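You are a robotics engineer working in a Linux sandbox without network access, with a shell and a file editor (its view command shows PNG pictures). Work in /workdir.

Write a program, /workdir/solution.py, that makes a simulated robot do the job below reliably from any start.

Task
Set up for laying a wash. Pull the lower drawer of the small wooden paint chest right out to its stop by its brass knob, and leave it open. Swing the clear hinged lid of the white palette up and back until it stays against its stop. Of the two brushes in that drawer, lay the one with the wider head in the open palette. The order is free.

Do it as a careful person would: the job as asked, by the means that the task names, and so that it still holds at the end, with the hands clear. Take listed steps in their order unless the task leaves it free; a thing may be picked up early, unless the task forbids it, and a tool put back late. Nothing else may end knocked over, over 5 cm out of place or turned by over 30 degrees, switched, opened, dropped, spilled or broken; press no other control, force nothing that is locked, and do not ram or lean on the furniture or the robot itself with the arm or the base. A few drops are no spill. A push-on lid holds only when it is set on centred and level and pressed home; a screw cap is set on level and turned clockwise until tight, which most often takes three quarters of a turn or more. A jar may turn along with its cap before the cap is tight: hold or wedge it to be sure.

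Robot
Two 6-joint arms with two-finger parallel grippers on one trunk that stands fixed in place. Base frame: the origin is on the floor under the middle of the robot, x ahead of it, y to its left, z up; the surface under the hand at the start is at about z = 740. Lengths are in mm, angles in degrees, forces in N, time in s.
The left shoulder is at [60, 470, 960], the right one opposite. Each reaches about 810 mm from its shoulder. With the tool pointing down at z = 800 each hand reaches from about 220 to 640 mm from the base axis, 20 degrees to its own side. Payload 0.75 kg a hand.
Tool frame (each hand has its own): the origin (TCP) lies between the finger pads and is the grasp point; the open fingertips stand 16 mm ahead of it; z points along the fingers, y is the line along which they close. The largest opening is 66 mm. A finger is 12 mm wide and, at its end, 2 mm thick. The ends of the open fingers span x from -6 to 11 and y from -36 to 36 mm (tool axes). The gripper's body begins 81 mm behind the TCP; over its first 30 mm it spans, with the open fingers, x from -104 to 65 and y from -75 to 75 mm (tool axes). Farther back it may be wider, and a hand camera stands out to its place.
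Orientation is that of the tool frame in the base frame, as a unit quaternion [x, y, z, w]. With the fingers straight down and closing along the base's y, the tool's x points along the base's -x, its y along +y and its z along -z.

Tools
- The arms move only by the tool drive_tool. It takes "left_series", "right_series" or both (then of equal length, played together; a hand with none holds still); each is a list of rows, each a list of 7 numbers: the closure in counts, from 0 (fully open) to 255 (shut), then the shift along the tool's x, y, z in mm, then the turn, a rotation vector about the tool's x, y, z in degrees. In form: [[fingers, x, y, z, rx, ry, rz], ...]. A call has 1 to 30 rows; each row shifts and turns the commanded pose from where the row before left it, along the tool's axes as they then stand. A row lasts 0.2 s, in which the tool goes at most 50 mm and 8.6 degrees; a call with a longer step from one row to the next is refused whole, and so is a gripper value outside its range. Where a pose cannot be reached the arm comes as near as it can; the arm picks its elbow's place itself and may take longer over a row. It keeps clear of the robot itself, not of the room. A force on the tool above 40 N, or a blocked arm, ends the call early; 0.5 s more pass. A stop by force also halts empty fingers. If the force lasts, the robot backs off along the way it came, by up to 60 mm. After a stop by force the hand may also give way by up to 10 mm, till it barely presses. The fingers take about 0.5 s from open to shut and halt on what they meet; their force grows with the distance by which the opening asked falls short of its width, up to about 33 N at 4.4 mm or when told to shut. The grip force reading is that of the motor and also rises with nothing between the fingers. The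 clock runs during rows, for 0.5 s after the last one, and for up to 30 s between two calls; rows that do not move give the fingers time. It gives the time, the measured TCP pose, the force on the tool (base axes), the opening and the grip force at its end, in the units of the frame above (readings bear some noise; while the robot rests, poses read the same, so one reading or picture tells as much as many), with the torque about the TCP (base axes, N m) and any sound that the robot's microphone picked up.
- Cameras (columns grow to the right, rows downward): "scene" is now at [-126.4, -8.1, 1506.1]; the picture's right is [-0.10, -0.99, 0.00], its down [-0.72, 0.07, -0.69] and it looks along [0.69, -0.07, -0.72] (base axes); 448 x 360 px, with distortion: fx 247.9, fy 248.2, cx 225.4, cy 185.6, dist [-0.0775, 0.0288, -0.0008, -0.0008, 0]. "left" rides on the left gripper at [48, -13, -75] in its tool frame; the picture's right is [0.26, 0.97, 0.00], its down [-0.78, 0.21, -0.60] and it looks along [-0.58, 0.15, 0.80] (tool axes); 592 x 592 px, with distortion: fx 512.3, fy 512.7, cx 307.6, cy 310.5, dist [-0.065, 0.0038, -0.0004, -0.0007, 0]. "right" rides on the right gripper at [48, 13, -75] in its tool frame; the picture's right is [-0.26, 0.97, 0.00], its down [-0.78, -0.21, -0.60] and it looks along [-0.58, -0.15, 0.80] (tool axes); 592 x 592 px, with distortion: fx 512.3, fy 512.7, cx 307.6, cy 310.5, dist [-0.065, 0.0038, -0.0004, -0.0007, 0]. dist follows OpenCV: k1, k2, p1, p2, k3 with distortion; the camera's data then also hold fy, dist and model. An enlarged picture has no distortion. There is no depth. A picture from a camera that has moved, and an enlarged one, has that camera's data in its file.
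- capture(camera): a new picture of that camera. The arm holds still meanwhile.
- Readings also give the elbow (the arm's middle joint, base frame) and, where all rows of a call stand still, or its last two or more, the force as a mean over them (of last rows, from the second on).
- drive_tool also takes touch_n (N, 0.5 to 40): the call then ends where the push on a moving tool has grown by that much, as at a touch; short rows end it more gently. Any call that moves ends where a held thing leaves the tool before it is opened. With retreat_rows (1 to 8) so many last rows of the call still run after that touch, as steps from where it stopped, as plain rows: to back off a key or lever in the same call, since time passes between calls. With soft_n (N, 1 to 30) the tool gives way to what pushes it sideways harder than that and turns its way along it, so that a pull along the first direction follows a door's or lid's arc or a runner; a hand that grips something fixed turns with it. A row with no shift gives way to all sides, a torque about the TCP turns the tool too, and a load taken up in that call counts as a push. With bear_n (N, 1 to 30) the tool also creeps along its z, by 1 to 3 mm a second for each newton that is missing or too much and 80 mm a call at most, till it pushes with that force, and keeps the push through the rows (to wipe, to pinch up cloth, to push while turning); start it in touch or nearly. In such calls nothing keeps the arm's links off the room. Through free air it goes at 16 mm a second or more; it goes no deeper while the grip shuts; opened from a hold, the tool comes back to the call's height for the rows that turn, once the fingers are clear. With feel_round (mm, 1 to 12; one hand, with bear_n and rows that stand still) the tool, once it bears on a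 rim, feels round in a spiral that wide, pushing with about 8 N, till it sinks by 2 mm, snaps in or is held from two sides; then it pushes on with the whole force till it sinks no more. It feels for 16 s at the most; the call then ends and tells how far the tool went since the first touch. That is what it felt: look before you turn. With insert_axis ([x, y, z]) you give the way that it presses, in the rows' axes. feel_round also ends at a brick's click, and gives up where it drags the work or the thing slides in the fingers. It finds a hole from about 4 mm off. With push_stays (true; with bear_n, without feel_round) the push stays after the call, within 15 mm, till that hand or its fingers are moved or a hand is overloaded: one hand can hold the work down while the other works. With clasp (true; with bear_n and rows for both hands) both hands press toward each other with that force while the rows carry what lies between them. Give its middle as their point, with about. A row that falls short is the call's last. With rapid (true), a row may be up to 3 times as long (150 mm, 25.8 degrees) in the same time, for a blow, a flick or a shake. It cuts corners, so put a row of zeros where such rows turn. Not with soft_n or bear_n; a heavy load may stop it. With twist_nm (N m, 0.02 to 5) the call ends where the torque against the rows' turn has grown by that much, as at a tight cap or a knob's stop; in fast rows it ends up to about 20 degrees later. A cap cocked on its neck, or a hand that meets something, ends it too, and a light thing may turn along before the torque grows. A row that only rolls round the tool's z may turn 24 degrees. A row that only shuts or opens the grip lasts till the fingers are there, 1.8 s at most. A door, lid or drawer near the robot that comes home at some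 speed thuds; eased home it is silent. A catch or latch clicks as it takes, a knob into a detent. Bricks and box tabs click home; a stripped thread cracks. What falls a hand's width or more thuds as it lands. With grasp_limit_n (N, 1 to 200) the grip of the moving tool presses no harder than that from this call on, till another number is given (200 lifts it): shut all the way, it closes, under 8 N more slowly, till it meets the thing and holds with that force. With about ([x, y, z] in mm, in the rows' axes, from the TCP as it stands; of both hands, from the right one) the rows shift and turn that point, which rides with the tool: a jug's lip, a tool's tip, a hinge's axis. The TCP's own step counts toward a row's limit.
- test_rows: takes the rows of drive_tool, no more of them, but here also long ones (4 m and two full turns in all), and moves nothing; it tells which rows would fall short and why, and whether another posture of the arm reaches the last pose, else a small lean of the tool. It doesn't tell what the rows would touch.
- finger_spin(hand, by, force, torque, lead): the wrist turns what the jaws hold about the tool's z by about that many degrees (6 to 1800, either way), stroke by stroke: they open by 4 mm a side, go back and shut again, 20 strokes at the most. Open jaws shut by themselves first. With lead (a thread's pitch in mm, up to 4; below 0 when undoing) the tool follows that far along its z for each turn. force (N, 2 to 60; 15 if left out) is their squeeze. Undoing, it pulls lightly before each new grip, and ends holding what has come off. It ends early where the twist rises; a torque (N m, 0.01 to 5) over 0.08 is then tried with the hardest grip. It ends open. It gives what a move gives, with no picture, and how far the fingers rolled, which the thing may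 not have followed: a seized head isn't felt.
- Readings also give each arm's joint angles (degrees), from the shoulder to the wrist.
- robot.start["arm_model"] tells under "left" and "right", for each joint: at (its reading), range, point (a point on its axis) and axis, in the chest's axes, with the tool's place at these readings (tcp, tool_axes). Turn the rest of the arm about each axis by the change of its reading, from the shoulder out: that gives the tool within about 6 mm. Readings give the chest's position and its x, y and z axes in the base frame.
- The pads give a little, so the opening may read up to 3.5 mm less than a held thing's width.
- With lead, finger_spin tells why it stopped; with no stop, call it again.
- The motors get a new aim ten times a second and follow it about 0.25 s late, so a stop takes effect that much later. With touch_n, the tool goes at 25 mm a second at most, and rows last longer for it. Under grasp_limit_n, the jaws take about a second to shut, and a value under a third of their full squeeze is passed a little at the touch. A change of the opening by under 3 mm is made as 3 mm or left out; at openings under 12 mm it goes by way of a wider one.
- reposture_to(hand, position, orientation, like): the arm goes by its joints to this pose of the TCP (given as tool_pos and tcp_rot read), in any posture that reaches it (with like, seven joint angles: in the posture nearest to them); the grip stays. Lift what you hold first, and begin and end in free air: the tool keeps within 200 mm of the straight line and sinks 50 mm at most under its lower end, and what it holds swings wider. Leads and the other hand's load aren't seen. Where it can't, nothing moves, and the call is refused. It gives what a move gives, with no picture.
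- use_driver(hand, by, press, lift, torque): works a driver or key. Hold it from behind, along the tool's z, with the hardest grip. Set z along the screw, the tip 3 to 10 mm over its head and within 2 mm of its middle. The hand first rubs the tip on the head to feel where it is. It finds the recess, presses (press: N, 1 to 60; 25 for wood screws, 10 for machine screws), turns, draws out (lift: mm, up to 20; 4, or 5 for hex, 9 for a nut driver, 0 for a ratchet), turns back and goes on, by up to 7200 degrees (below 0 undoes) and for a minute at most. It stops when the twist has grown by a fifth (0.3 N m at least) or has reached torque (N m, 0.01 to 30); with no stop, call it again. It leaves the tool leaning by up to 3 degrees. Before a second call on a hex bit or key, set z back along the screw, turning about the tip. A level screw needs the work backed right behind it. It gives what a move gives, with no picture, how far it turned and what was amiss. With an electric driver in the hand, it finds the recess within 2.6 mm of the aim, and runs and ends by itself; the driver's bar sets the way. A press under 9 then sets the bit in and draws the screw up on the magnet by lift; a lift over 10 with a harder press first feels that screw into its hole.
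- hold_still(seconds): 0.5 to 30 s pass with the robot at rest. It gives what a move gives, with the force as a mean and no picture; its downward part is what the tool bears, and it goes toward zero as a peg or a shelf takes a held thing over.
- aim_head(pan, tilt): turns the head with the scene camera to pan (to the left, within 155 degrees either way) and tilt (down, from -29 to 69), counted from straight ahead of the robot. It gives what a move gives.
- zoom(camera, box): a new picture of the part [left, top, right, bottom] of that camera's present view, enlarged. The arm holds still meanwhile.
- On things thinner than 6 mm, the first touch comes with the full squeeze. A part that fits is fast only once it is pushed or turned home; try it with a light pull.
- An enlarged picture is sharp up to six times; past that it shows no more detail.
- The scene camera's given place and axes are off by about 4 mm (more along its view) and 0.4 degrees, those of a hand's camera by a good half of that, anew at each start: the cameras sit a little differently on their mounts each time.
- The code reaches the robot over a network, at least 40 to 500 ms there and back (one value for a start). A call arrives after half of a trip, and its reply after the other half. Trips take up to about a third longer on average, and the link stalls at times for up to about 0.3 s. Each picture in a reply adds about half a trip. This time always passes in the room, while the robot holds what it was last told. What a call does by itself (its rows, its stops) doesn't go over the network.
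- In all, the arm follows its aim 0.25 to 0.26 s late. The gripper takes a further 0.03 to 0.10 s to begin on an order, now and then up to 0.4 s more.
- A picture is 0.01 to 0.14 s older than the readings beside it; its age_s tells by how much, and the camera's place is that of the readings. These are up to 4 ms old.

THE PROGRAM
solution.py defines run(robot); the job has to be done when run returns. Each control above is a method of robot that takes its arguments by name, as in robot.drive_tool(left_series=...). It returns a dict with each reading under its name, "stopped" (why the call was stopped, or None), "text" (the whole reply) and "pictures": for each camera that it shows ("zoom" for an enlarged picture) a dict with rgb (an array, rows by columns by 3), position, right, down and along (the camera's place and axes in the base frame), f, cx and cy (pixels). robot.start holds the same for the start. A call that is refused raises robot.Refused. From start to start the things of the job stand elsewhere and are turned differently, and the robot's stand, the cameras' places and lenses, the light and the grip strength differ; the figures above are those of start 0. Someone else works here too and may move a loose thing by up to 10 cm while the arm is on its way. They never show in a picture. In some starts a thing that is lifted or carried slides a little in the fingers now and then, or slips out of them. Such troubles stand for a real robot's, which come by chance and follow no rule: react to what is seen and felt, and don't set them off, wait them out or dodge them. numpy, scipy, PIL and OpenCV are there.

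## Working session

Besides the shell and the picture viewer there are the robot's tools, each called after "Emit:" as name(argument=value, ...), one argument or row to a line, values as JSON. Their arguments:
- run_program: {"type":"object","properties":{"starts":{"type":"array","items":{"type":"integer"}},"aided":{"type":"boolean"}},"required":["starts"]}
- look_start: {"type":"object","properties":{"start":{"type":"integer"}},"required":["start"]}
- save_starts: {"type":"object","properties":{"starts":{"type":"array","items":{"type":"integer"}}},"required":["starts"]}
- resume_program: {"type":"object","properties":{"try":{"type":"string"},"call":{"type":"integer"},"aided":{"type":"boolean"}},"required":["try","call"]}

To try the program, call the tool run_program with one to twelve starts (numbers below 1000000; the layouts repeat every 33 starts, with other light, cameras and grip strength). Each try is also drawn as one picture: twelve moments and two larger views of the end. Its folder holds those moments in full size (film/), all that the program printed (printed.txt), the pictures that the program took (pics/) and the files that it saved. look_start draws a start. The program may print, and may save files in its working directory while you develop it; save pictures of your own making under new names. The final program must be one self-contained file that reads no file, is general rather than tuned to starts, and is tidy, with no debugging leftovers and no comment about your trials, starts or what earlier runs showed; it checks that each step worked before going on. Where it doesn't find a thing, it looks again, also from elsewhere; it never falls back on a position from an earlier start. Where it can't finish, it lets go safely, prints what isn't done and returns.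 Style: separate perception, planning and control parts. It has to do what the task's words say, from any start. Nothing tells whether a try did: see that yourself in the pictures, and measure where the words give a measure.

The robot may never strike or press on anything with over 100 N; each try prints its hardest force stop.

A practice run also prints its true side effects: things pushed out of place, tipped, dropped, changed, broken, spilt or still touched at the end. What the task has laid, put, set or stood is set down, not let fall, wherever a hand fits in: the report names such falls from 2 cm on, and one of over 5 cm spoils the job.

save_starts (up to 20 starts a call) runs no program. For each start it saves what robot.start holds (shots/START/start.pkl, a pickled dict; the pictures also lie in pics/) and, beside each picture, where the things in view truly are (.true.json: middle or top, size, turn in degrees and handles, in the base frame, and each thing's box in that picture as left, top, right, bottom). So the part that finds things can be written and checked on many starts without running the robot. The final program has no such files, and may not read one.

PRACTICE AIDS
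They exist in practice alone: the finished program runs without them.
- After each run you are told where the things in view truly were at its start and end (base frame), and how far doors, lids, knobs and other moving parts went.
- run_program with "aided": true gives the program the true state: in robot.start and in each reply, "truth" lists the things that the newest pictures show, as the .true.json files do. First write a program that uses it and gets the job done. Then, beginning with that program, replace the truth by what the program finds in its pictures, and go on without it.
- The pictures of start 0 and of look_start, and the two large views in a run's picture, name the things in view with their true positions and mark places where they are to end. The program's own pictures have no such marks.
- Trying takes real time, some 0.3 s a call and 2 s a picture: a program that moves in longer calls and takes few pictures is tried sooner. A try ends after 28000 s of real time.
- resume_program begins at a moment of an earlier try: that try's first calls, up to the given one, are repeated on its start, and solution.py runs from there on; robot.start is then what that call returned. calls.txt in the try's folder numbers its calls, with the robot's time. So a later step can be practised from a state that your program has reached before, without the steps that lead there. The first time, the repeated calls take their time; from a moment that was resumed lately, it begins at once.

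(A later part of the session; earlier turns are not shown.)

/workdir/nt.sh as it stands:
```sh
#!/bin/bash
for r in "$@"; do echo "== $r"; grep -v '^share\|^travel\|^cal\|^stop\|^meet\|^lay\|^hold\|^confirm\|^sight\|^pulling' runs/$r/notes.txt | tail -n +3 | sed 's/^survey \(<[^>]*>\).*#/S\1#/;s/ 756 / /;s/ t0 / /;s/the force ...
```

```bash
cd /workdir && sed -n 1,330p src/2_planning.py
```

```text
# ======================================================================================
# Planning: from poses to joint paths
# ======================================================================================

# ---- what is in the way ----

Box = namedtuple("Box", "frame low high")
Move = namedtuple("Move", "name joints score")
FAR = 3000.0
NO_LOAD = np.zeros((0, 3))
ROOM = [Box(pose(), (-FAR, -FAR, 0), (FAR, FAR, TABLE_Z))]
TABLE_EDGE = flat_pose(0, 0, -4.6) @ shift(-416 * X)
DECK = Box(pose(), (-FAR, -620, 795), (177, 620, 835))
TRUNK = [DECK, Box(pose(), (-FAR, -130, 0), (-30, 130, 1700)),
         *(Box(shift([60, 470 * side, 0]), (-150, -90, 800), (90, 90, 930)) for side in SIDES.values())]


def lid_frame(palette, angle):
    return palette @ turned_about(HINGE, spin(Y, -np.asarray(angle, float)))


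def lid_angle_at(palette, tool):
    """The angle of a lid that passes between the fingers."""
    x, _, z = place(np.linalg.inv(palette), tool[:3, 3]) - HINGE
    return np.degrees(np.arctan2(z, x) - np.arcsin((np.mean(LID_Z) - HINGE[2]) / np.hypot(x, z)))


def palette_boxes(palette, angle):
    """The tray's walls with its narrow side well, and the lid with its tab."""
    (x, y), lid = TRAY_HALF, lid_frame(palette, angle)
    return [Box(palette, (x - 4, -y, 0), (x, y, TRAY_TOP)), Box(palette, (-x, -y, 0), (4 - x, y, TRAY_TOP)),
            Box(palette, (-x, DIVIDER_Y - 2, 0), (x, y, TRAY_TOP)), Box(palette, (-x, -y, 0), (x, 4 - y, TRAY_TOP)),
            Box(lid, (*-LID_HALF, LID_Z[0]), (*LID_HALF, LID_Z[1])), Box(lid, (x, -30, 778), (TAB_X, 30, 782))]


def chest_boxes(chest):
    """The chest with its upper knob, and the things that lie and stand behind and beside it."""
    return [Box(chest, (CHEST_FRONT, -197, 0), (270, 197, BOARD_Z)),
            Box(chest, (3, -197, BOARD_Z - 8), (270, 197, BOARD_Z + 2)),
            Box(chest, (-10, -11, UPPER_KNOB_Z - 11), (CHEST_FRONT, 11, UPPER_KNOB_Z + 11)),
            Box(chest, (60, -FAR, 0), (FAR, -197, 1000)),
            Box(chest, (85, 197, 0), (FAR, FAR, 800)),
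            Box(chest, (200, -FAR, 0), (FAR, FAR, FAR))]


def drawer_boxes(chest, travel):
    frame = chest @ shift(points(-np.asarray(travel, float), 0, 0))
    return [Box(frame, (CHEST_FRONT, -186, 0), (CHEST_FRONT + 12, 186, 813)),
            Box(frame, (CHEST_FRONT, 170, 0), (200, 186, 810)),
            Box(frame, (CHEST_FRONT, -186, 0), (200, -170, 810)),
            Box(frame, (-10, -11, KNOB_Z - 11), (CHEST_FRONT, 11, KNOB_Z + 11))]


def furniture(chest, travel):
    return [*TRUNK, *chest_boxes(chest), *drawer_boxes(chest, travel)]


def arm_boxes(model, joints):
    tool, elbow, wrist = model.links(joints)
    boxes = [Box(tool, (-28, -58, -70), (28, 58, TIP)), Box(tool, (-25, -77, -112), (66, 77, -70)),
             Box(tool, (-108, -45, -240), (45, 45, -77))]
    for a, b in ((model.shoulder, elbow), (elbow, wrist)):
        rot = tool_rot(azimuth(b - a), -np.degrees(np.arcsin(unit(b - a)[2])))
        boxes.append(Box(pose(rot, a), (-55, -45, -30), (55, 45, norm(b - a) + 30)))
    return boxes


def finger_points(opening, backs=(0, 6, 14, 24, 36, 50, 70, 90)):
    """Points on the four long edges of both fingers (2 x n x 3, tool frame); the first four are the tip's."""
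    back, edge, outer = grid(backs, (-1, 1), (0, 1))
    finger = points(edge * np.minimum(6 + 0.4 * back, 28),
                    opening / 2 + outer * np.minimum(2 + 0.46 * back, 26), TIP - back)
    return np.array([finger * [1, -1, 1], finger])


BODY = np.array([*((x, y, -95, 17) for x in (-6, 22) for y in (-60, -30, 0, 30, 60)),
                 (52, -13, -84, 14), (52, 13, -84, 14), (-80, 0, -105, 28), (-80, 0, -135, 28), (-45, 0, -125, 28),
                 (0, 0, -130, 38), (0, 0, -165, 40), (0, 0, -200, 42)], float)


def gaps(spots, boxes):
    """The distance of each spot from the nearest box; below zero inside one."""
    least = np.full(spots.shape[:-1], FAR)
    for frame, low, high in boxes:
        local = (spots - frame[..., None, :3, 3]) @ frame[..., :3, :3]
        out = np.maximum(np.subtract(low, local), np.subtract(local, high))
        least = np.minimum(least, norm(np.maximum(out, 0)) + np.minimum(out.max(-1), 0))
    return least


def carried(tool, local):
    return local @ np.swapaxes(tool[..., :3, :3], -1, -2) + tool[..., None, :3, 3]


def clearance(model, joints, opening, boxes, work=(), load=NO_LOAD):
    """How far an arm and its load stay from the boxes; from the work, only the fingers need not."""
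    tool, elbow, wrist = model.links(joints)
    along = np.linspace(0, 0.85, 6)[:, None]
    body = np.concatenate([carried(tool, BODY[:, :3]), elbow[..., None, :] + along * (wrist - elbow)[..., None, :]], -2)
    radii = np.r_[BODY[:, 3], [40.0] * len(along)]
    fingers = carried(tool, np.vstack([*finger_points(opening), load]))
    return np.minimum((gaps(body, [*boxes, *work]) - radii).min(-1), gaps(fingers, boxes).min(-1))


def rate_paths(model, tools, opening, boxes, work=(), cost=0.0, force=0.0):
    """Joint paths for candidate tool paths (k x n x 4 x 4), in both bends of the wrist, and a score for each:
    roomy and relaxed is high, impossible is minus infinity. The harder an arm is to push, the more its elbow
    should be bent: in a stretched arm, friction takes the force reading to the limit."""
    bent = np.interp(force, (20, 36), (58, 90))
    joints = np.concatenate([model.solve(tools, bend) for bend in (1, -1)])
    spare = np.minimum(joints - JOINT_LOW, JOINT_HIGH - joints).min((1, 2))
    jumps = abs(np.diff(joints, axis=1, prepend=joints[:, :1])).max((1, 2))
    straight = abs(joints[..., 4]).min(1)
    able = np.flatnonzero((spare > 5) & (jumps < 50) & (straight > 10))
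    score = np.full(len(joints), -np.inf)
    if len(able):
        room = clearance(model, joints[able], opening, boxes, work).min(1)
        strain = (np.interp(joints[able, :, 2].min(1), (0, bent - 10, bent), (bent - 10, 3, 0))
                  + np.maximum(25 - straight[able], 0) / 2 + abs(joints[able][..., [3, 5]]).max(1).sum(-1) * 0.02)
        price = np.tile(np.broadcast_to(cost, len(tools)), 2)[able]
        score[able] = np.where(room > 3, np.minimum(room, 25) - strain - price, -np.inf)
    return joints, score


def best_path(model, tools, *conditions, **more):
    joints, score = rate_paths(model, tools, *conditions, **more)
    return Move(model.name, joints[score.argmax()], score.max())


def displaced(model, move, by):
    """The same move for a thing that has turned out to lie a little elsewhere."""
    joints = model.solve(shift(by) @ model.tool(move.joints), np.sign(move.joints[0, 4]))
    if np.isnan(joints).any():
        raise Trouble(f"the {model.name} arm does not reach that far")
    return move._replace(joints=joints)


def at(moves, stage):
    return {move.name: move.joints[stage] for move in moves}


def score_of(move):
    return move.score


def total(moves):
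    return sum(map(score_of, moves))


def shortfall(moves):
    return sum(min(move.score - 18, 0) for move in moves)


# ---- through free air ----

def plan_transit(model, start, goal, opening, boxes, load=NO_LOAD):
    """Joint waypoints from start to goal that keep clear of the boxes: the shortest of many tried detours."""
    weight = np.array([1, 1, 0.8, 0.3, 0.4, 0.2])
    ends = np.array([start, goal])
    tight = clearance(model, ends, opening, boxes, load=load) - 2

    def free(a, b):
        joints = np.linspace(a, b, int(norm((b - a) * weight) / 1.5) + 2)
        need = np.minimum((tight + 0.8 * norm((joints[:, None] - ends) * weight)).min(1), 30)
        return all((clearance(model, joints[::n], opening, boxes, load=load) >= need[::n]).all() for n in (6, 1))

    chance = np.random.default_rng(0)
    routes = [ends]
    for reach in np.linspace(0.15, 1.5, 400):
        detours = ends + reach * (chance.normal(size=(2, 6)) * [12, 10, 15, 25, 25, 15] + [0, -35, 10, 0, 0, 0])
        routes.append(np.array([start, *np.clip(detours, JOINT_LOW + 15, JOINT_HIGH - 15), goal]))
    for route in routes:
        if all(map(free, route[:-1], route[1:])):
            return route
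    raise Trouble(f"the {model.name} arm finds no free way")


def plan_escape(model, joints, opening, boxes):
    """A short way back and up for a hand that is close to something."""
    if clearance(model, joints, opening, boxes) < 20:
        for back, up in ((60, 40), (30, 60), (0, 70), (60, 0), (25, 25)):
            backed = model.tool(joints) @ shift(points(0, 0, [-back / 2, -back, -back]))
            path = model.solve(shift(points(0, 0, [0, 0, up])) @ backed, np.sign(joints[4]))
            room = clearance(model, np.vstack([joints, path]), opening, boxes)
            if abs(path - joints).max() < 45 and room.min() > min(room[0], 8) - 4:
                return path
    return joints


def parked(model):
    return model.solve(pose(tool_rot(0, 90), [300, 640 * SIDES[model.name], 1080]), 1)


def plan_looks(model, target, distance, boxes, count):
    """Joints from which the hand camera sees a target: the easiest, then those most unlike the ones before."""
    heading, dip, roll = grid(np.arange(-60, 61, 20), np.arange(30, 131, 20), np.arange(-180, 180, 45))
    rot = tool_rot(azimuth(target - model.shoulder) + heading, dip, roll)
    rot = rot[(rot @ model.gaze)[:, 2] < -0.6]
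    tools = pose(rot, target - rot @ (model.lens + distance * model.gaze))[:, None]
    joints, score = rate_paths(model, tools, FULL_OPENING, boxes)
    good = np.argsort(-score)[:(score > score.max() - 6).sum()]
    joints = joints[good, 0]
    joints = joints[clearance(model, joints, FULL_OPENING, boxes) > 45]
    chosen = list(joints[:1])
    while 0 < len(chosen) < min(count, len(joints)):
        chosen.append(joints[norm((joints[:, None] - chosen) * [2, 2, 2, 1, 1, 0.7]).min(1).argmax()])
    return chosen


def through(*stretches):
    """Candidate tool paths (k x n x 4 x 4) from single poses and from stretches of poses."""
    return np.concatenate([s if s.ndim == 4 else s[:, None] for s in stretches], 1)


# ---- the palette between both hands ----

def hands_along(models, palette, side):
    """The arms for a front corner of the palette and for the rear corner across from it."""
    diagonal = palette[:3, :3] @ points(TRAY_HALF[0], side * TRAY_HALF[1], 0)
    return sorted(models.values(), key=lambda model: -model.shoulder @ diagonal)


def plan_fork(model, corner, way, boxes, force=0.0):
    """A steep hand takes a corner of the lid between its open fingers and stays with it along the palette's way.
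    The path runs: above, off, on at each pose of the way, off, above."""
    out = unit(points(*corner, 0))
    dip, roll, lean, gap = grid((55, 70, 80, 92, 104, 116), (0, 180), (0, -18, 18), (26, 18))
    spot = points(*(corner * LID_HALF), LID_Z[1] - 3) - out * (FULL_OPENING / 2 + 3)
    on = (pose(spin(out, lean) @ tool_rot(azimuth(-out), dip, roll), spot)
          @ shift(points(16 * np.cos(np.radians(roll)), 0, 25 - TIP)))
    off = shift(gap[:, None] * out - lean[:, None] / 3 * np.cross(Z, out)) @ on
    above = shift(70 * Z) @ off
    tools = through(way[0] @ above, way[0] @ off, way @ on[:, None], way[-1] @ off, way[-1] @ above)
    cost = abs(dip - 70) * (0.3 if corner[0] > 0 else 0.15) + abs(lean) * 0.2 + (26 - gap) * 0.6
    return best_path(model, tools, FULL_OPENING, boxes, ROOM, cost, force)


def plan_shove(models, start, goal, boxes):
    """Both hands slide the palette, held by two opposite corners."""
    way = blend(start, goal, 4)
    return max(([plan_fork(model, sign * np.array([1, side]), way, boxes)
                 for sign, model in zip((1, -1), hands_along(models, way[1], side))] for side in (1, -1)), key=total)


def plan_pry(models, palette, boxes, force):
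    """The lid's catch is stronger than the tray is heavy, and only the pads grip the tray. So one open hand takes
    a front corner, holds the side wall down with one pad and rolls until its other finger has raised the lid's edge.
    The other hand backs the opposite corner. The paths run: above, off, on (through the roll), off, above."""
    toe, dips, rolls = 21.0, np.array([36.0, 39, 42]), np.linspace(9, 26.5 + 0.22 * force, 4)
    work = [*ROOM, *palette_boxes(palette, 0)]
    options = []
    for side in (1, -1):
        front, rear = hands_along(models, palette, side)
        rot = spin(X, -side * rolls) @ tool_rot(180 + side * toe, dips[:, None])
        pad, lifter = points(0, -side * FULL_OPENING / 2, TIP), points(-6, side * FULL_OPENING / 2, TIP)
        spot = points(TRAY_HALF[0] - 1 - (rot[:, :1] @ (lifter - pad))[..., 0], side * TRAY_HALF[1], TABLE_Z + 12)
        on = pose(rot, spot) @ shift(-pad)
        off, above = shift([15, 15 * side, 2]), shift([28, 28 * side, 70])
        tools = through(above @ on[:, 0], off @ on[:, 0], on, off @ on[:, -1], above @ on[:, -1])
        options.append([best_path(front, palette @ tools, FULL_OPENING, boxes, work, (dips - 48) * 2, force),
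                        plan_fork(rear, -np.array([1, side]), np.array([palette] * len(rolls)), boxes, force)])
    return max(options, key=total)


# ---- the lid and the drawer ----

def plan_stretch(model, palette, first, last, boxes):
    """Open jaws straddle the lid's edge from one angle to another: one finger lifts the lid, the other eases it down
    beyond its balance. The path runs: four poses that lead in, seven along the arc, and out."""
    edges = np.array([(TAB_X, 0, 0), *((LID_HALF[0], side * 125, 0) for side in (1, -1)),
                      *((80, side * LID_HALF[1], 90 * side) for side in (1, -1))])
    edge, roll, skew, tilt, end_skew, end_tilt = grid(range(len(edges)), (90, -90), (0, -30, 30),
                                                      (0, 30) if first else (10,), (0, -35, 35), (-40, -15, 10))
    rim = flat_pose(*edges[edge.astype(int)].T)
    angles = np.r_[first, np.linspace(first + 15, last, 6)] if first else np.linspace(20, last, 7)
    rot = (spin(Y, -np.linspace(tilt, end_tilt, 7).T)
           @ tool_rot(180 + np.linspace(skew, end_skew, 7).T, 0, roll[:, None]))
    lower_tip = shift(points(0, np.sign(roll) * FULL_OPENING / 2, -TIP))
    brink = 6 * np.sin(np.radians(abs(skew))) - 11 * (edge == 0)
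    bearing = pose(rot, points(brink - 1, 0, LID_Z[0])[:, None]) @ shift(13 * Z) @ lower_tip[:, None]
    balanced = np.clip((angles - 55) / 25, first > 0, 1)[:, None, None]
    shallow = (edges[edge.astype(int), 2] != 0) & (not first)
    hold = bearing + balanced * (pose(rot, points(np.where(shallow, -4, -22), 0, np.mean(LID_Z))[:, None]) - bearing)
    arc = lid_frame(pose(), angles) @ rim[:, None] @ hold
    if first:
        lead = [arc[:, 0] @ shift(-back * Z) for back in (80, 60, 40, 20)]
    else:
        rot = spin(Y, -17) @ tool_rot(180 + skew, 0, roll)
        lead = [rim @ pose(rot, points(brink + out, 0, z)) @ lower_tip
                for out, z in ((45, 835), (26, 768), (-1, 776), (-9, 793))]
    tools = palette @ through(*lead, arc, arc[:, -1] @ shift(-70 * Z))
    work = [*ROOM, *palette_boxes(palette, np.r_[[first] * 4, angles, last])]
    cost = (5 * (edge > 0) * (not first) + 0.08 * (abs(skew) + abs(end_tilt)) + 0.04 * abs(end_skew - skew)
            + shallow * ((10 - end_tilt) / 10) ** 2 - 18)
    return best_path(model, tools, FULL_OPENING, boxes, work, cost)


def plan_swing(models, palette, boxes):
    """One stretch if an arm can follow the lid all the way; else one arm hands the lid over to the other."""
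    options = [[plan_stretch(model, palette, 0, LID_STOP, boxes)] for model in models.values()]
    for angle, (lifter, taker) in itertools.product((55, 35), itertools.permutations(models.values())):
        if max(map(shortfall, options)) > -8:
            break
        lift = plan_stretch(lifter, palette, 0, angle, boxes)
        if lift.score > -np.inf:
            held = [box for joints in lift.joints[-2:] for box in arm_boxes(lifter, joints)]
            options.append([lift, plan_stretch(taker, palette, angle, LID_STOP, [*boxes, *held])])
    return max(options, key=lambda moves: shortfall(moves) - 4 * len(moves))


KNOB_OPENING = 44.0
PULLS = np.r_[0, 25, 70, 115, DRAWER_TRAVEL + np.arange(0, 21, 4)]


def plan_pull(models, chest, travel, boxes):
    """The path runs: off the knob, on it through the pulls that are still to be made, and up."""
    heading, dip = grid((0, -10, 10), (28, 36, 44, 52))
    travels = np.maximum(PULLS, travel)
    on = pose(tool_rot(heading, dip)[:, None], points(-travels - 3, 0, KNOB_Z))
    tools = chest @ through(on[:, 0] @ shift(-60 * Z), on, shift([-15, 0, 50]) @ on[:, -1])
    work = [*ROOM, *chest_boxes(chest), *drawer_boxes(chest, np.r_[travel, travels, DRAWER_TRAVEL])]
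    cost = abs(heading) * 0.4 + (dip - 28) * 0.25 - 8
    return max((best_path(model, tools, KNOB_OPENING, boxes, work, cost) for model in models.values()), key=score_of)


def plan_opening(models, palette, chest):
    """Whether the drawer had better be pulled before the lid is swung, and the moves for both."""
    options = []
    for travel, angle in ((0, LID_STOP), (DRAWER_TRAVEL, 0)):
        moves = [plan_pull(models, chest, 0, [*TRUNK, *palette_boxes(palette, angle)])]
```

```bash
cd /workdir && sed -n 330,570p src/2_planning.py; ls dev
```

```text
        moves = [plan_pull(models, chest, 0, [*TRUNK, *palette_boxes(palette, angle)])]
        if moves[0].score > -np.inf:
            moves += plan_swing(models, palette, furniture(chest, travel))
        options.append((travel > 0, moves))
        if shortfall(moves) > -4 or separation(palette_boxes(palette, 0), open_drawer(chest)) < 6:
            break
    return max(options, key=lambda option: shortfall(option[1]))


# ---- where the palette should lie ----

FARTHEST_SHIFT = 48.5
FARTHEST_TURN = 28.0


def open_drawer(chest):
    front, *_, knob = drawer_boxes(chest, DRAWER_TRAVEL + 4)
    return [front._replace(high=(200, *front.high[1:])), knob]


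def separation(these, those):
    """How far two sets of upright boxes lie apart, seen from above; below zero where they overlap."""
    def beyond(a, b):
        corners = carried(np.linalg.inv(a.frame) @ b.frame, grid(*zip(b.low, b.high)).T[::2])[..., :2]
        return np.maximum(corners.min(-2) - a.high[:2], a.low[:2] - corners.max(-2)).max(-1)
    return np.min([np.maximum(beyond(a, b), beyond(b, a)) for a in these for b in those], 0)


def room_to_open(places, chest):
    """The room that a palette has for swinging its lid back and for standing beside the open drawer."""
    def behind(box):
        lean, height = np.radians(LID_STOP - 90), min(box.high[2] - HINGE[2], 2 * LID_HALF[0])
        reach = (LID_Z[1] - HINGE[2]) / np.cos(lean) + height * np.tan(lean)
        return separation([Box(places, (HINGE[0] - reach, -LID_HALF[1], 0), (HINGE[0], LID_HALF[1], 0))], [box])

    fixed, drawer = [DECK, *chest_boxes(chest)], open_drawer(chest)
    trays = Box(places, (*-TRAY_HALF, 0), (*TRAY_HALF, 0))
    beside_drawer = np.min([separation([trays], drawer), *map(behind, drawer)], 0)
    return np.min([separation(palette_boxes(places, 0)[-2:], fixed), *map(behind, fixed), beside_drawer + 5], 0)


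def places_around(frame, reach, step, turns):
    ticks = step * np.arange(-(reach // step), reach // step + 1)
    x, y, turn = grid(ticks, ticks, turns)
    return (shift(points(x, y, 0)) @ frame @ flat_pose(0, 0, turn))[np.hypot(x, y) <= reach]


def supported(places, home, chest):
    """Whether places lie well within the table's front edge, or no nearer to it than the palette was."""
    def depth(frames):
        return place(np.linalg.inv(chest @ TABLE_EDGE), frames[..., :3, 3])[..., 0]
    return depth(places) >= min(depth(home), 95) - 8


def best_place(models, places, bonus, merit, boxes):
    """The place that is best for the next steps, counting the effort and the risk of getting there; or None.
    The first place is where the palette lies now."""
    palette, away = places[0], np.arange(len(places)) > 0
    distance, turn = apart(places, palette)
    bonus = bonus - distance * 0.04 - turn * 0.06 - 6 * away
    hope = bonus + np.where(away, shortfall(plan_shove(models, palette, palette, boxes)), FAR)
    best, most = None, -np.inf
    for tried in range(150):
        i = hope.argmax()
        if hope[i] <= most + 4 + 0.2 * tried:
            break
        hope[mismatch(places, places[i]) < 20 if i else 0] = -np.inf
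        worth = bonus[i] + (shortfall(plan_shove(models, palette, places[i], boxes)) if i else 0)
        for moves in merit(places[i]) if worth > most else ():
            worth += shortfall(moves)
            if worth <= most:
                break
        if worth > most:
            best, most = places[i], worth
    return best


def plan_open_place(models, palette, home, chest, boxes):
    """Where the palette is to end: with room for its lid and the drawer, and if at all possible near its own place."""
    def merit(spot):
        yield plan_opening(models, spot, chest)[1]

    for reach, step, least in ((FARTHEST_SHIFT, 4, -3), (200, 16, 12)):
        places = np.concatenate([[palette], places_around(home, reach - 1, step, np.arange(-26, 27, 2))])
        distance, turn = apart(places, home)
        room = room_to_open(places, chest)
        bonus = (np.interp(room, (-3, 8, 20), (-16, 8, 20)) - np.maximum(turn - 23, 0) * 0.7
                 - np.interp(distance, (30, 40, 44, FARTHEST_SHIFT, 200), (0, 3, 8, 24, 45)))
        allowed = (room > least) & (distance < reach) & (turn < FARTHEST_TURN) & supported(places, home, chest)
        spot = best_place(models, places, np.where(allowed, bonus, -np.inf), merit, boxes)
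        if spot is not None:
            return spot
    raise Trouble("there is no place where the palette can stand open")


def plan_pry_place(models, palette, end, chest, boxes, force):
    """Where the catch is to be undone; if it can be, where the palette is or where it is to end."""
    def merit(spot):
        yield plan_pry(models, spot, boxes, force)
        if mismatch(spot, end) > 0:
            yield plan_shove(models, spot, end, boxes)

    places = np.concatenate([[palette, end], places_around(palette, 115, 35, np.arange(-48, 49, 12))])
    room = separation(palette_boxes(places, 0)[-2:], boxes)
    allowed = (room >= min(room[0], 15)) & supported(places, palette, chest)
    spot = best_place(models, places, np.where(allowed, -4.0 * (mismatch(places, end) > 0), -np.inf), merit, boxes)
    if spot is None:
        raise Trouble("the hands cannot get at the palette's corners")
    return spot


# ---- the brush ----

BRUSH_OPENING = 24.0
BRUSH_OUTLINE = np.vstack([points(np.linspace(-HANDLE_HALF, HANDLE_HALF, 7), 0, 0),
                           points(*grid((HANDLE_HALF + 30, BRUSH_END), (-WIDE_HEAD / 2, WIDE_HEAD / 2)), 0)])
BALANCE = 38.0
EASY_SCORE = 8.0


def floor_at(spot, palette, chest):
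    in_tray, in_chest = (place(np.linalg.inv(frame), spot)[:2] for frame in (palette, chest))
    if (abs(in_tray) < TRAY_HALF).all():
        return TRAY_FLOOR
    return DRAWER_FLOOR if in_chest[0] > CHEST_FRONT - DRAWER_TRAVEL and abs(in_chest[1]) < 180 else TABLE_Z


def lies_in_tray(brush, palette):
    ends = place(np.linalg.inv(palette) @ brush, points([-50, 50], 0, 0))
    return (abs(ends[:, :2]) < TRAY_HALF).all()


def holds_brush(width):
    return 4 < width < 2 * HANDLE_RADIUS + 5


def station_of(grip):
    return place(grip, (TIP - HANDLE_RADIUS) * Z)[..., 0]


def has_slid(before, now):
    """Whether two grips differ by enough to make another hand miss the handle."""
    stations = points([BALANCE - 32, BALANCE + 32], 0, 0)
    return (abs(place(before @ np.linalg.inv(now), stations) - stations) > [14, 8, 8]).any()


def brush_grips(station):
    """Tool poses in the brush frame that pinch the handle there, with the fingertips down at the floor."""
    tilt, lean, flip = grid(np.arange(-36, 37, 12), np.arange(-28, 29, 4), (0, 180))
    rot = spin(X, lean) @ tool_rot(0, 90 + tilt, flip)
    return pose(rot, points(station, 0, 5 * np.sin(np.radians(abs(tilt))) - HANDLE_RADIUS)) @ shift(-TIP * Z)


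def descents(tools):
    return shift(points(0, 0, [90, 55, 25, 0])) @ tools.reshape(-1, 1, 4, 4)


def rate_grips(model, brushes, grips, boxes):
    """A score for each place of the brush with each grip."""
    score = rate_paths(model, descents(brushes[:, None] @ grips), BRUSH_OPENING, boxes, ROOM)[1]
    return score.reshape(2, len(brushes), len(grips)).max(0) - abs(grips[:, :2, 2]) @ [2, 4]


def tray_places(palette, boxes):
    """Places for the brush on the tray's floor, and what each costs for being near a wall or off the middle."""
    x, turn, end = grid((0, -25, 25, -50, 50), np.arange(-45, 46, 15), (90, -90))
    places = palette @ pose(spin(Z, turn + end), points(x, (DIVIDER_Y - TRAY_HALF[1]) / 2, TRAY_FLOOR + HANDLE_RADIUS))
    places = places @ shift((HANDLE_HALF - BRUSH_END) / 2 * X)
    room = gaps(carried(places, BRUSH_OUTLINE), boxes).min(-1)
    return places[room > 16], (abs(x) * 0.1 + np.maximum(28 - room, 0) * 0.4)[room > 16]


def table_places(chest, boxes):
    x, y, turn = grid((150, 250), np.arange(-200, 701, 100), np.arange(0, 360, 45))
    places = chest @ TABLE_EDGE @ pose(spin(Z, turn), points(x, y, TABLE_Z + HANDLE_RADIUS))
    return places, np.where(gaps(carried(places, BRUSH_OUTLINE), boxes).min(-1) > 30, 0, np.inf)


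def rate_laying(model, grips, palette, boxes):
    places, cost = tray_places(palette, boxes)
    return (rate_grips(model, places, grips, boxes) - cost[:, None]).max(0)


def plan_pick(models, brush, palette, boxes):
    """The grip, as near the brush's balance as may be, and the way down to it.
    A grip that also serves to lay the brush in the tray is preferred."""
    for aside in (0, 15, -15, 30, -30, -50):
        grips = brush_grips(BALANCE + aside)
        options = []
        for model in models.values():
            score = rate_grips(model, brush[None], grips, boxes)[0]
            able = score > -np.inf
            if able.any():
                score[able] += 0.15 * np.clip(rate_laying(model, grips[able], palette, boxes), 0, 20)
                options.append((score.max(), grips[score.argmax()], model))
        if options:
            _, grip, model = max(options, key=lambda option: option[0])
            return grip, best_path(model, descents(brush @ grip), BRUSH_OPENING, boxes, ROOM)
    raise Trouble("no hand can get at the brush")


def plan_lay(model, grip, palette, boxes):
    places, cost = tray_places(palette, boxes)
    return best_path(model, descents(places @ grip), BRUSH_OPENING, boxes, ROOM, cost)


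def plan_put_aside(model, grip, chest, boxes):
    places, cost = table_places(chest, boxes)
    return best_path(model, descents(places @ grip), BRUSH_OPENING, boxes, ROOM, cost)


def fingers_apart(a, b):
    """How far the fingers at tool pose b stay beside or ahead of those at a, when both pinch the handle."""
    spots = carried(np.linalg.inv(a) @ b, np.vstack(finger_points(2 * HANDLE_RADIUS)))
    back = TIP - spots[..., 2]
    return np.maximum(abs(spots[..., 0]) - 6 - 0.4 * back, -back).min(-1)


def plan_meeting(giver, grip, taker, palette, eye, boxes):
    """The hands face each other where the eye sees the handle's slant, and the taker pinches it beside the giver's
    fingers. Gives the taker's grip and both moves; the paths run: off, on."""
    held = station_of(grip)
    grips = np.concatenate([brush_grips(min(held + aside, HANDLE_HALF - 6)) for aside in (-32, 32, -48)])
    opposed = pose(spin(X, 180)) @ grips @ shift(6 * Z)
    room = np.minimum(fingers_apart(grip, opposed), fingers_apart(opposed, grip))
    safety = 3 * np.minimum(room, 8) - 0.3 * abs(station_of(grips) - 20)
    best = (rate_laying(taker, grips, palette, boxes) + safety).argmax()
    x, z, heading, roll = grid((330, 420), (900, 980, 1060, 1140), (0, -25, 25), np.arange(0, 360, 30))
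    brushes = pose(tool_rot(90 * SIDES[giver.name] + heading, 0, roll), points(x, 0, z))
    boxes = [*boxes, *ROOM]
    facing = abs(((brushes @ grip)[:, :3, 1] * unit(eye - brushes[:, :3, 3])).sum(-1))
    cost = np.where(gaps(carried(brushes, BRUSH_OUTLINE), boxes).min(-1) > 40,
                    (z - 900) * 0.02 + np.interp(facing, (0.4, 0.75), (10, 0)), np.inf)
    rated = [rate_paths(model, through(brushes @ hold @ shift(-70 * Z), brushes @ hold), KNOB_OPENING, boxes, cost=cost)
             for model, hold in ((giver, grip), (taker, opposed[best]))]
    i = sum(score.reshape(2, -1).max(0) for _, score in rated).argmax()
    note("meeting", held, place(grips[best], TIP * Z)[0], room[best], facing[i], z[i], heading[i], roll[i])
    return grips[best], [max((Move(model.name, joints[k], score[k]) for k in (i, i + len(brushes))), key=score_of)
                         for model, (joints, score) in zip((giver, taker), rated)]
__pycache__
cam.py
ctl.py
dbg.py
dims.py
e_all.py
e_b.py
e_fast.py
e_ho.py
e_ho2.py
e_lever.py
e_mu.py
e_pad.py
e_pry.json
e_pry.py
e_res.py
e_run.py
e_run2.py
e_t.py
e_wedge.py
e_wedge2.py
errm.py
fitfr.py
kin.py
knob.py
layouts.py
lib.py
pairs.pkl
pairs.py
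pryb.py
rim.py
rim2.py
t_b2.py
t_b3.py
t_br.py
t_carry.py
t_e.py
t_f.py
t_fk.py
t_ho.py
t_per.py
t_pick.py
t_pick2.py
t_plan.py
t_r.py
t_room.py
t_six.py
t_sw.py
t_tab.py
t_tilt.py
t_tr.py
t_viv.py
t_x.py
tape.py
twist1.py
```

View /workdir/runs/074_start156/film.png

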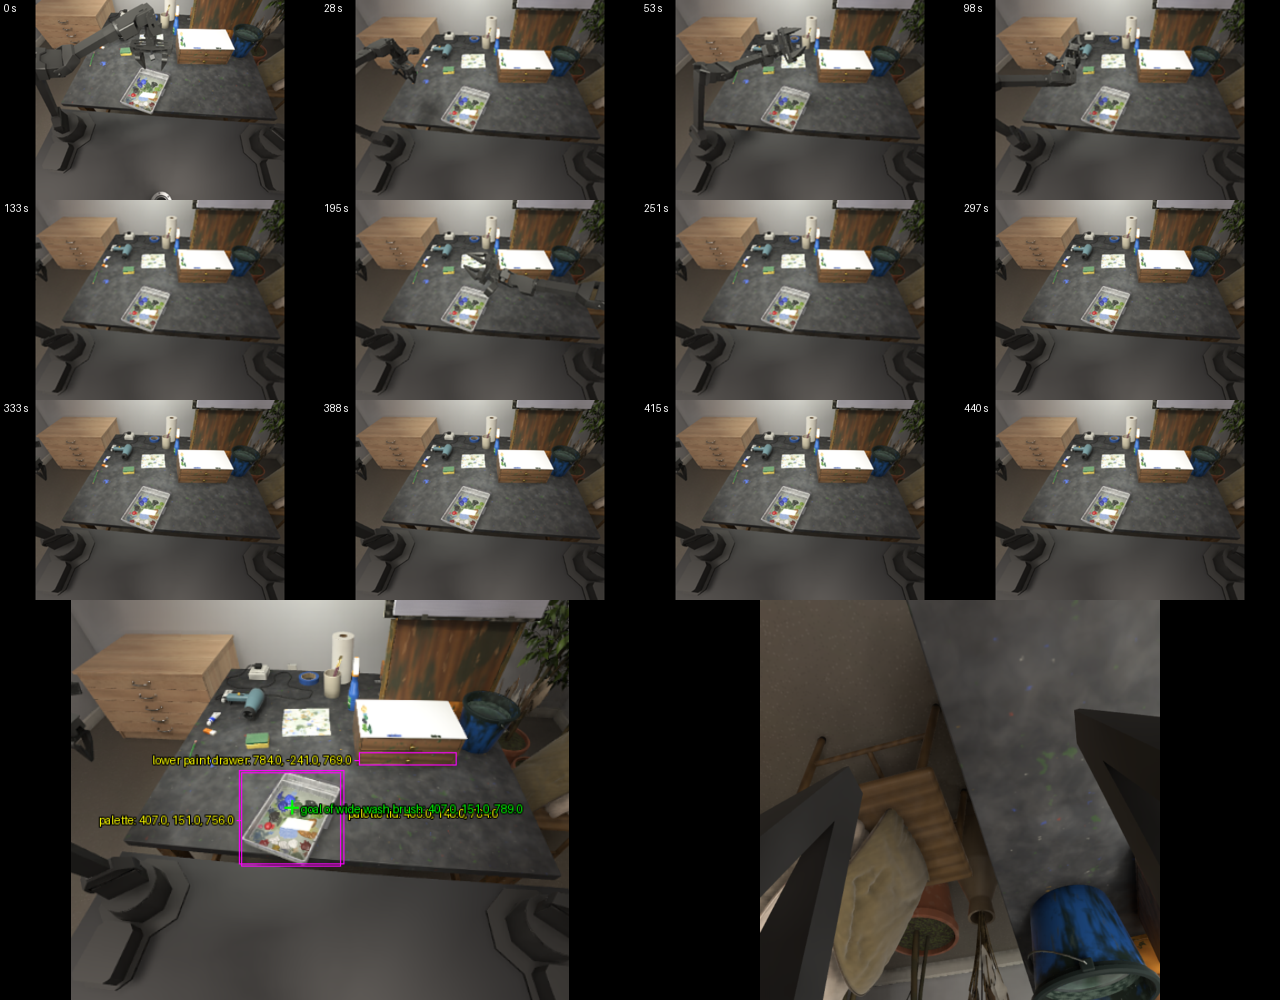

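```bash
cd /workdir && cat build.sh; cat dev/layouts.py; cat dev/t_plan.py; cat dev/e_run.py; cat dev/dbg.py; nproc; ls runs | tail -40; ls runs/070_start123 | head -30
```

```text
#!/bin/bash
# lib = all parts (with note() debug calls); final = note() statements stripped; else experiment importing lib
cd /workdir; python3 - "$@" <<'P'
import glob,sys,ast
s='\n\n'.join(open(f).read() for f in sorted(glob.glob('src/[0-9]*.py')))
open('dev/lib.py','w').write(s+"\n\ndef note(*a): pass\n")
if len(sys.argv)>1:
    if sys.argv[1]=='final':
        drop={i for n in ast.walk(ast.parse(s)) if isinstance(n,ast.Expr) and isinstance(n.value,ast.Call) and getattr(n.value.func,'id','')=='note' for i in range(n.lineno,n.end_lineno+1)}
        s=''.join(l for i,l in enumerate(s.splitlines(True),1) if i not in drop and 'self.reply = ' not in l);ast.parse(s)
    else: s="import sys;sys.path.insert(0,'/workdir/dev')\nfrom lib import *\nimport lib\n"+open(sys.argv[1]).read()
    open('solution.py','w').write(s)
P
import json,glob,cv2
from kin import *
def truth(s):
    tr={}
    for f in glob.glob('/workdir/shots/%d/pics/*.true.json'%s):
        j=json.load(open(f));j=j if isinstance(j,list) else j.get('things',j)
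        tr.update({t['name']:t for t in j})
    return tr
def frames(s):
    tr=truth(s);p=tr['palette'];d=tr['lower paint drawer'];k=np.array(d['handles'][0]);v=np.array(d['centre'])-k
    return pose(rz(np.radians(p['yaw'])),[*p['centre'][:2],0]),pose(rz(np.arctan2(v[1],v[0])),[*k[:2],0])
if __name__=='__main__':
    ims=[]
    for s in range(35):
        im=np.full((230,280,3),255,np.uint8)
        if s<33:
            P,C=frames(s)
            def box(F,x0,x1,y0,y1,col):
                p=np.array([[x0,y0,0,1],[x1,y0,0,1],[x1,y1,0,1],[x0,y1,0,1]])@F.T
                cv2.polylines(im,[np.c_[140-p[:,1]/4,245-p[:,0]/4].round().astype(np.int32)],True,col)
            box(np.eye(4),0,176,-600,600,(0,0,0));box(P,-107,107,-156,156,(255,0,0));box(P,107,127,-30,30,(255,0,0));box(P,-222,-134,-161,161,(0,170,0))
            box(C,19,262,-195,195,(0,80,160));box(C,-136,19,-183,183,(0,0,255));box(C,-163,-136,-10,10,(0,0,255))
            cv2.putText(im,str(s),(5,20),0,.6,(0,0,0))
        ims.append(im)
    cv2.imwrite('v/a.png',np.vstack([np.hstack(ims[i:i+5]) for i in range(0,35,5)]))
from lib import *
from layouts import frames
import sys,time,os;F=float(os.environ.get("F",16))
ms={n:ArmModel(n) for n in SIDES}
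sc=lambda mv:' '.join('%s%.0f'%(m.name[0],m.score) for m in mv)
rel=lambda a,b:'(%4.0f %4.0f %3.0f)'%(*(a-b)[:2,3],wrap(yaw_of(a)-yaw_of(b)))
def one(s):
    p,c=frames(s);B=[*TRUNK,*chest_boxes(c),*drawer_boxes(c,0)];t=time.time()
    o='%2d %4.0f %4.0f %4.0f '%(s,*p[:2,3],yaw_of(p))
    try:
        e=plan_open_place(ms,p,p,c,B);o+='end'+rel(e,p)
        y=plan_pry_place(ms,p,e,c,B,F);o+=' pry'+rel(y,p)
        e=plan_open_place(ms,y,p,c,B);o+=' end'+rel(e,p)+' d%.0f room%.0f'%(apart(e,p)[0],room_to_open(e,c))
        o+=' | pry '+sc(plan_pry(ms,y,B,F))+" e"+str([int(m.joints[2:-2,2].min()) for m in plan_pry(ms,y,B,F)])+(lambda r:' %s '%('DRAWER1' if r[0] else 'lid1')+sc(r[1]))(plan_opening(ms,e,c))
        for a,b in ((p,y),(y,e)):
            if sum(apart(a,b))>1:o+=' shove '+sc(plan_shove(ms,a,b,B))
    except Trouble as x: o+=' '+str(x)
    return o+' %.0fs'%(time.time()-t)
if __name__=='__main__':
    from multiprocessing import Pool
    for r in Pool(2).imap(one,[int(a) for a in sys.argv[1:]] or range(33)): print(r,flush=True)
from dbg import *
def run(robot): full(robot)
from lib import *
np.set_printoptions(suppress=True,precision=1,linewidth=200)
def truth(robot,cam='scene'): return {t['name']:t for t in robot.capture(camera=cam)['truth']}
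def pal(robot,cam='scene'):
    t=truth(robot,cam);p=t.get('palette',{});return '%s y%s t%s lid %s'%([int(v) for v in p.get('centre',[])],p.get('yaw'),p.get('tilt'),t.get('palette lid',{}).get('now'))
def setup(robot):
    j=Job(robot);j.park();j.eyes.turn(5,52);j.palette=j.find_palette();j.chest=j.find_chest()
    print('cal',[round(j.calibrate(n),2) for n in SIDES]);j.palette=j.find_palette()
    return j
import pickle
def save(j,name='state'): pickle.dump((j.models,j.palette,j.chest,j.lid_angle,j.travel,getattr(j,'home',None)),open(name+'.pkl','wb'))
def restore(robot,f):
    if 'scene' not in robot.start.get('pictures',{}): robot.start['pictures']=robot.capture(camera='scene')['pictures']
    if 'left_tool_pos' not in robot.start: robot.start.update({k:v for k,v in robot.hold_still(seconds=.5).items() if k!='pictures'})
    j=Job(robot);ms,j.palette,j.chest,j.lid_angle,j.travel,j.home=pickle.load(open('/workdir/'+f,'rb'))
    for n in ms: j.arms[n].model=ms[n]
    return j
import lib
def fmt(a):
    if isinstance(a,Move): return '%s%.0f'%(a.name[0],a.score)
    if isinstance(a,np.ndarray) and a.shape==(4,4): return '<%.0f %.0f y%.1f>'%(*a[:2,3],yaw_of(a))
    if isinstance(a,(list,tuple,np.ndarray)) and np.ndim(a if isinstance(a,np.ndarray) else [0])>0: return '['+' '.join(map(fmt,a))+']'
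    if isinstance(a,(float,np.floating,np.ndarray)): return '%.2f'%a if abs(a)<1 else '%.1f'%a
    return str(a)
def state(robot):
    r=robot.capture(camera='scene');t={x['name']:x for x in r.get('truth',[])};p=t.get('palette',{})
    return 'T[%s y%s t%s lid %s dr %s]'%(' '.join('%.0f'%v for v in p.get('centre',[])),p.get('yaw'),p.get('tilt'),t.get('palette lid',{}).get('now'),t.get('lower paint drawer',{}).get('now'))
def notes(robot,deep=(),out=None):
    def note(tag,*a):
        if tag=='miss' and max(a[:-1])<a[-1]+8: return
        print(tag,*map(fmt,a),state(robot) if tag in deep else '',flush=True,file=out)
    lib.note=note;return note
import traceback
def full(robot,pkl=None,deep=('survey','down'),trace=False,body=None,first=0,holder=None):
    out=open('notes.txt','w');jobs=[];cnt=[first]
    if pkl:
        if 'scene' not in robot.start.get('pictures',{}): robot.start['pictures']=robot.capture(camera='scene')['pictures']
        if 'left_tool_pos' not in robot.start: robot.start.update({k:v for k,v in robot.hold_still(seconds=.5).items() if k!='pictures'})
    init=Job.__init__
    def i2(self,r):
        init(self,r);jobs.append(self)
        if pkl:
            d,ms=pickle.load(open('/workdir/runs/'+pkl,'rb'));vars(self).update(d)
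            for n in ms:
                if ms[n].offsets.any(): self.arms[n].model=ms[n]
            if holder: self.holder=self.arms[holder];self.holder.opening=0
    Job.__init__=i2
    class R:
        def __getattr__(s,k):
            v=getattr(robot,k)
            if k in('start','Refused'): return v
            cnt[0]+=1;return v
    n0=notes(R(),(*deep,'f') if 'truth' in robot.start else (),out)
    def note(tag,*a):
        if tag=='TROUBLE': a=(str(a[0])[:70],'<'+' '.join(f.name for f in traceback.extract_tb(a[0].__traceback__)[1:])+'>')
        n0(tag,*a,*(['#%d'%cnt[0]] if tag in('survey','TROUBLE') else []))
        if tag=='survey':
            j=jobs[0];pickle.dump(({k:v for k,v in vars(j).items() if k not in('motion','arms','eyes','holder')},j.models),open('job%d.pkl'%cnt[0],'wb'))
    lib.note=note
    if trace:
        f0=Motion.follow
        def f1(m,paths,pace,push=None):
            try: f0(m,paths,pace,push)
            finally: note('f',*[x for n,p in paths.items() for x in (n[0],np.round(m.miss(n,np.atleast_2d(p)[-1])).astype(int).tolist(),'q',np.round(m.arms[n].joints).astype(int).tolist(),'F',np.round(m.reply[n+'_contact_force']).astype(int).tolist())],[f.name+str(f.lineno) for f in traceback.extract_stack() if f.filename.endswith('lib.py') and f.name not in('run','arrive')][-2:])
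        Motion.follow=f1
    if body: body(Job(R()),note)
    else: lib.run(R())
2
070_start122
070_start123
070_start124
071_start125
071_start126
071_start127
071_start128
071_start129
071_start130
071_start131
071_start132
071_start133
071_start135
071_start141
071_start146
072_start132
073_start136
073_start137
073_start139
073_start142
073_start143
073_start144
073_start145
073_start147
073_start148
073_start149
073_start150
073_start151
074_start138
074_start140
074_start152
074_start153
074_start154
074_start155
074_start156
074_start157
074_start158
074_start159
074_start160
074_start161
calls.txt
film
film.png
job123.pkl
job153.pkl
job17.pkl
job188.pkl
job217.pkl
job267.pkl
job304.pkl
job348.pkl
job389.pkl
job54.pkl
job92.pkl
notes.txt
pics
printed.txt
solution.py
```

```bash
cd /workdir && cat src/3_control.py; N=40 ./nt.sh 070_start123
```

```text
# ======================================================================================
# Control: from joint paths to rows, and the taking of pictures
# ======================================================================================

STIFFNESS = np.array([150.0, 265, 265, 100, 130, 17]) * 1000 * np.radians(1) ** 2
BLOCKED = 18.0


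class Slip(Trouble):
    """A move ended because something came out from between the fingers."""


class Overload(Trouble):
    """A move ended because the force on a hand passed the robot's limit."""


class Arm:
    """One soft arm. To be at its aim, it is commanded beyond it by what its weight,
    the friction in its joints and the force that it is to exert take away."""

    def __init__(self, name, reading):
        self.name = name
        self.nominal = self.model = ArmModel(name)
        self.take(reading)
        self.opening = self.width
        self.aim, self.sense, self.push = self.joints, np.zeros(6), np.zeros(3)

    def take(self, reading):
        coarse = np.delete(reading[f"{self.name}_joint angles"], 2)
        tool = pose(Rotation.from_quat(reading[f"{self.name}_tcp_rot"]).as_matrix(), reading[f"{self.name}_tool_pos"])
        fine = self.nominal.solve(tool, 1 if coarse[4] > 0 else -1)
        self.joints = fine if abs(fine - coarse).max() < 0.5 else coarse
        self.width = reading[f"{self.name}_gripper_width"]

    @property
    def tool(self):
        return self.model.tool(self.joints)

    def command(self):
        lean, elbow = np.radians(self.aim[1:3])
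        upper, fore = 0.2 * np.cos(lean) + np.sin(lean), np.sin(lean + elbow)
        sag = np.array([0, upper + 0.75 * fore, 0.45 * fore, 0, 0, 0])
        friction = np.array([0.12, 0.1 + abs(0.45 * upper + 0.72 * fore), 0.1 + 0.5 * abs(fore), 0.1, 0.2, 0.1])
        give = self.nominal.levers(self.aim) @ self.push / STIFFNESS
        return self.nominal.tool(self.aim - sag + self.sense * friction + give)

    def step(self, aim, push, relax=False):
        """Moves the aim on, and gives the commanded poses before and after."""
        before = self.command()
        self.sense = np.zeros(6) if relax else np.clip(self.sense + (aim - self.aim) / 0.06, -1, 1)
        self.aim, self.push = aim, push
        return before, self.command()

    def rows(self, before, after, count):
        poses = blend(before, after, count + 1)
        closure = float(np.clip(255 * (1 - self.opening / FULL_OPENING), 0, 255))
        return [[closure, *(a[:3, :3].T @ (b - a)[:3, 3]).tolist(), *turn_between(a, b).tolist()]
                for a, b in zip(poses, poses[1:])]


class Motion:
    """Drives both arms."""

    def __init__(self, robot):
        self.robot = robot
        self.arms = {name: Arm(name, robot.start) for name in SIDES}

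    def _send(self, steps):
        series = {name: [] for name in steps[0]}
        for step in steps:
            count = int(max(max(norm((b - a)[:3, 3]) / 45, norm(turn_between(a, b)) / 8) for a, b in step.values())) + 1
            for name, (a, b) in step.items():
                series[name] += self.arms[name].rows(a, b, count)
        for first in range(0, max(map(len, series.values())), 30):
            reply = self.robot.drive_tool(**{f"{name}_series": rows[first:first + 30] for name, rows in series.items()})
            self.reply = reply
            for arm in self.arms.values():
                arm.take(reply)
            if reply["stopped"]:
                for arm in map(self.arms.get, series):
                    arm.aim, arm.sense, arm.push = arm.joints, np.array([0, 1.0, 1, 0, 0, 0]), np.zeros(3)
                why = reply["stopped"]
                raise (Slip if "left the tool" in why else Overload if "force" in why else Trouble)(why)

    def follow(self, paths, pace, push=None):
        """Runs one or both arms through equally many joint waypoints, at about pace mm a row, easing in and out.
        With push (a force for each arm) they are in touch with something and build that force up on the way."""
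        arms = [self.arms[name] for name in paths]
        knots = [np.vstack([arm.aim, paths[arm.name]]) for arm in arms]
        forces = [(arm.push, push[arm.name] if push else np.zeros(3)) for arm in arms]
        lengths = np.max([norm(np.diff(k, axis=0) * [9, 10, 8, 4, 5, 4]) for k in knots], 0) + 0.01
        marks = np.r_[0, np.cumsum(lengths)] / lengths.sum()
        count = int((lengths.sum() + max(norm(b - a) for a, b in forces)) / pace) + 3
        calls = count // 22 + 1
        ramp = np.linspace(0, 1, count // calls + 2)[1:]
        for call in range(calls):
            steps = [{arm.name: arm.step(np.array([np.interp(t, marks, column) for column in k.T]), a + (b - a) * t)
                      for arm, k, (a, b) in zip(arms, knots, forces)}
                     for t in (call + ramp * ramp * (3 - 2 * ramp)) / calls]
            if call == calls - 1:
                steps += [{arm.name: arm.step(arm.aim, arm.push, relax) for arm in arms}
                          for relax in (False, False, False, not push)]
            self._send(steps)
        if not push:
            for arm in arms:
                arm.aim = arm.joints

    def arrive(self, paths, pace=12, within=1.2):
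        """Follows paths through free air and corrects the end until the fingertips are there."""
        goals = {name: np.atleast_2d(path)[-1] for name, path in paths.items()}
        for _ in range(4):
            with contextlib.suppress(Slip):
                self.follow(paths, pace)
            misses = {name: norm(self.miss(name, goal)) for name, goal in goals.items()}
            note("miss", *misses.values(), within)
            if max(misses.values()) > within + BLOCKED:
                raise Trouble("a hand is held up on its way")
            paths = {name: goals[name] for name in goals if misses[name] > within}
            if not paths:
                break

    def rest(self, name):
        """Ends an arm's push and leaves it to the friction in its joints."""
        arm = self.arms[name]
        self._send([{name: arm.step(arm.aim, np.zeros(3), relax=True)}])

    def miss(self, name, goal):
        arm = self.arms[name]
        return place(arm.tool, TIP * Z) - place(arm.model.tool(goal), TIP * Z)

    def jaws(self, name, opening):
        arm = self.arms[name]
        if abs(arm.opening - opening) > 1:
            arm.opening = opening
            self._send([{name: arm.step(arm.aim, arm.push)}] * 3)
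        return arm.width


class Eyes:
    """Takes the pictures."""

    def __init__(self, robot):
        self.robot = robot
        self.wide = View(robot.start["pictures"]["scene"])

    def turn(self, pan, tilt):
        self.robot.aim_head(pan=float(pan), tilt=float(tilt))

    def overview(self):
        self.wide = self.picture("scene")
        return self.wide

    def close_up(self, frame, low, high):
        corners = place(frame, grid(*zip(low, high)).T)
        return View(self.robot.zoom(camera="scene", box=self.wide.box_around(corners))["pictures"]["zoom"])

    def picture(self, camera):
        return View(self.robot.capture(camera=camera)["pictures"][camera])

    def from_hand(self, arm):
        """A hand camera's picture, with the camera where it truly is."""
        view = self.picture(arm.name)
        view.pose = arm.tool @ arm.model.mount @ np.linalg.inv(arm.nominal.tool(arm.joints)) @ view.pose
        return view
== 070_start123
S<417 149 y-106.5>#92 
shove <452 149 y-82.5> [r-3 l16] 
S<447 148 y-85.2>#123 
shove <447 148 y-73.2> [r23 l20] 
S<444 146 y-74.9>#153 
pry [r23 l23] 20.0 [106.9 63.1] 
tilt 0.40 
S<447 143 y-75.3>#188 
shove <445 141 y-84.5> [r23 l20] 
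tilt 0.44 
S<446 137 y-85.3>#217 
swing [r26 l17] 
tilt 0.35 
tilt 0.45 
tilt 0.32 
S<446 131 y-83.8>#267 
tilt 0.44 
knob r26 [-1.3 8.5 -0.45] 
S<446 131 y-83.8>#304 
brush 756.0 [<618 -236 y-86.0> 24.4] [<668 -242 y-84.0> 15.0] 
pick r10 1.0 
floor [-2.8 -0.72 2.9] 
grip [-10.0 -0.07 0.34 60.0 0.44 -2.0] 
TROUBLE the brush has slid in the fingers <move_brush hand_over confirm_grip> #333 
S<446 131 y-83.7>#348 
grip [-2.0 0.00 -0.00 68.0 0.00 -0.00] 
down [-0.26 1.6 2.0] 
S<446 131 y-83.8>#389 
brush 756.0 [<668 -240 y-84.0> 15.0] 
brush 744.0 [<459 115 y156.0> 22.4] 
```

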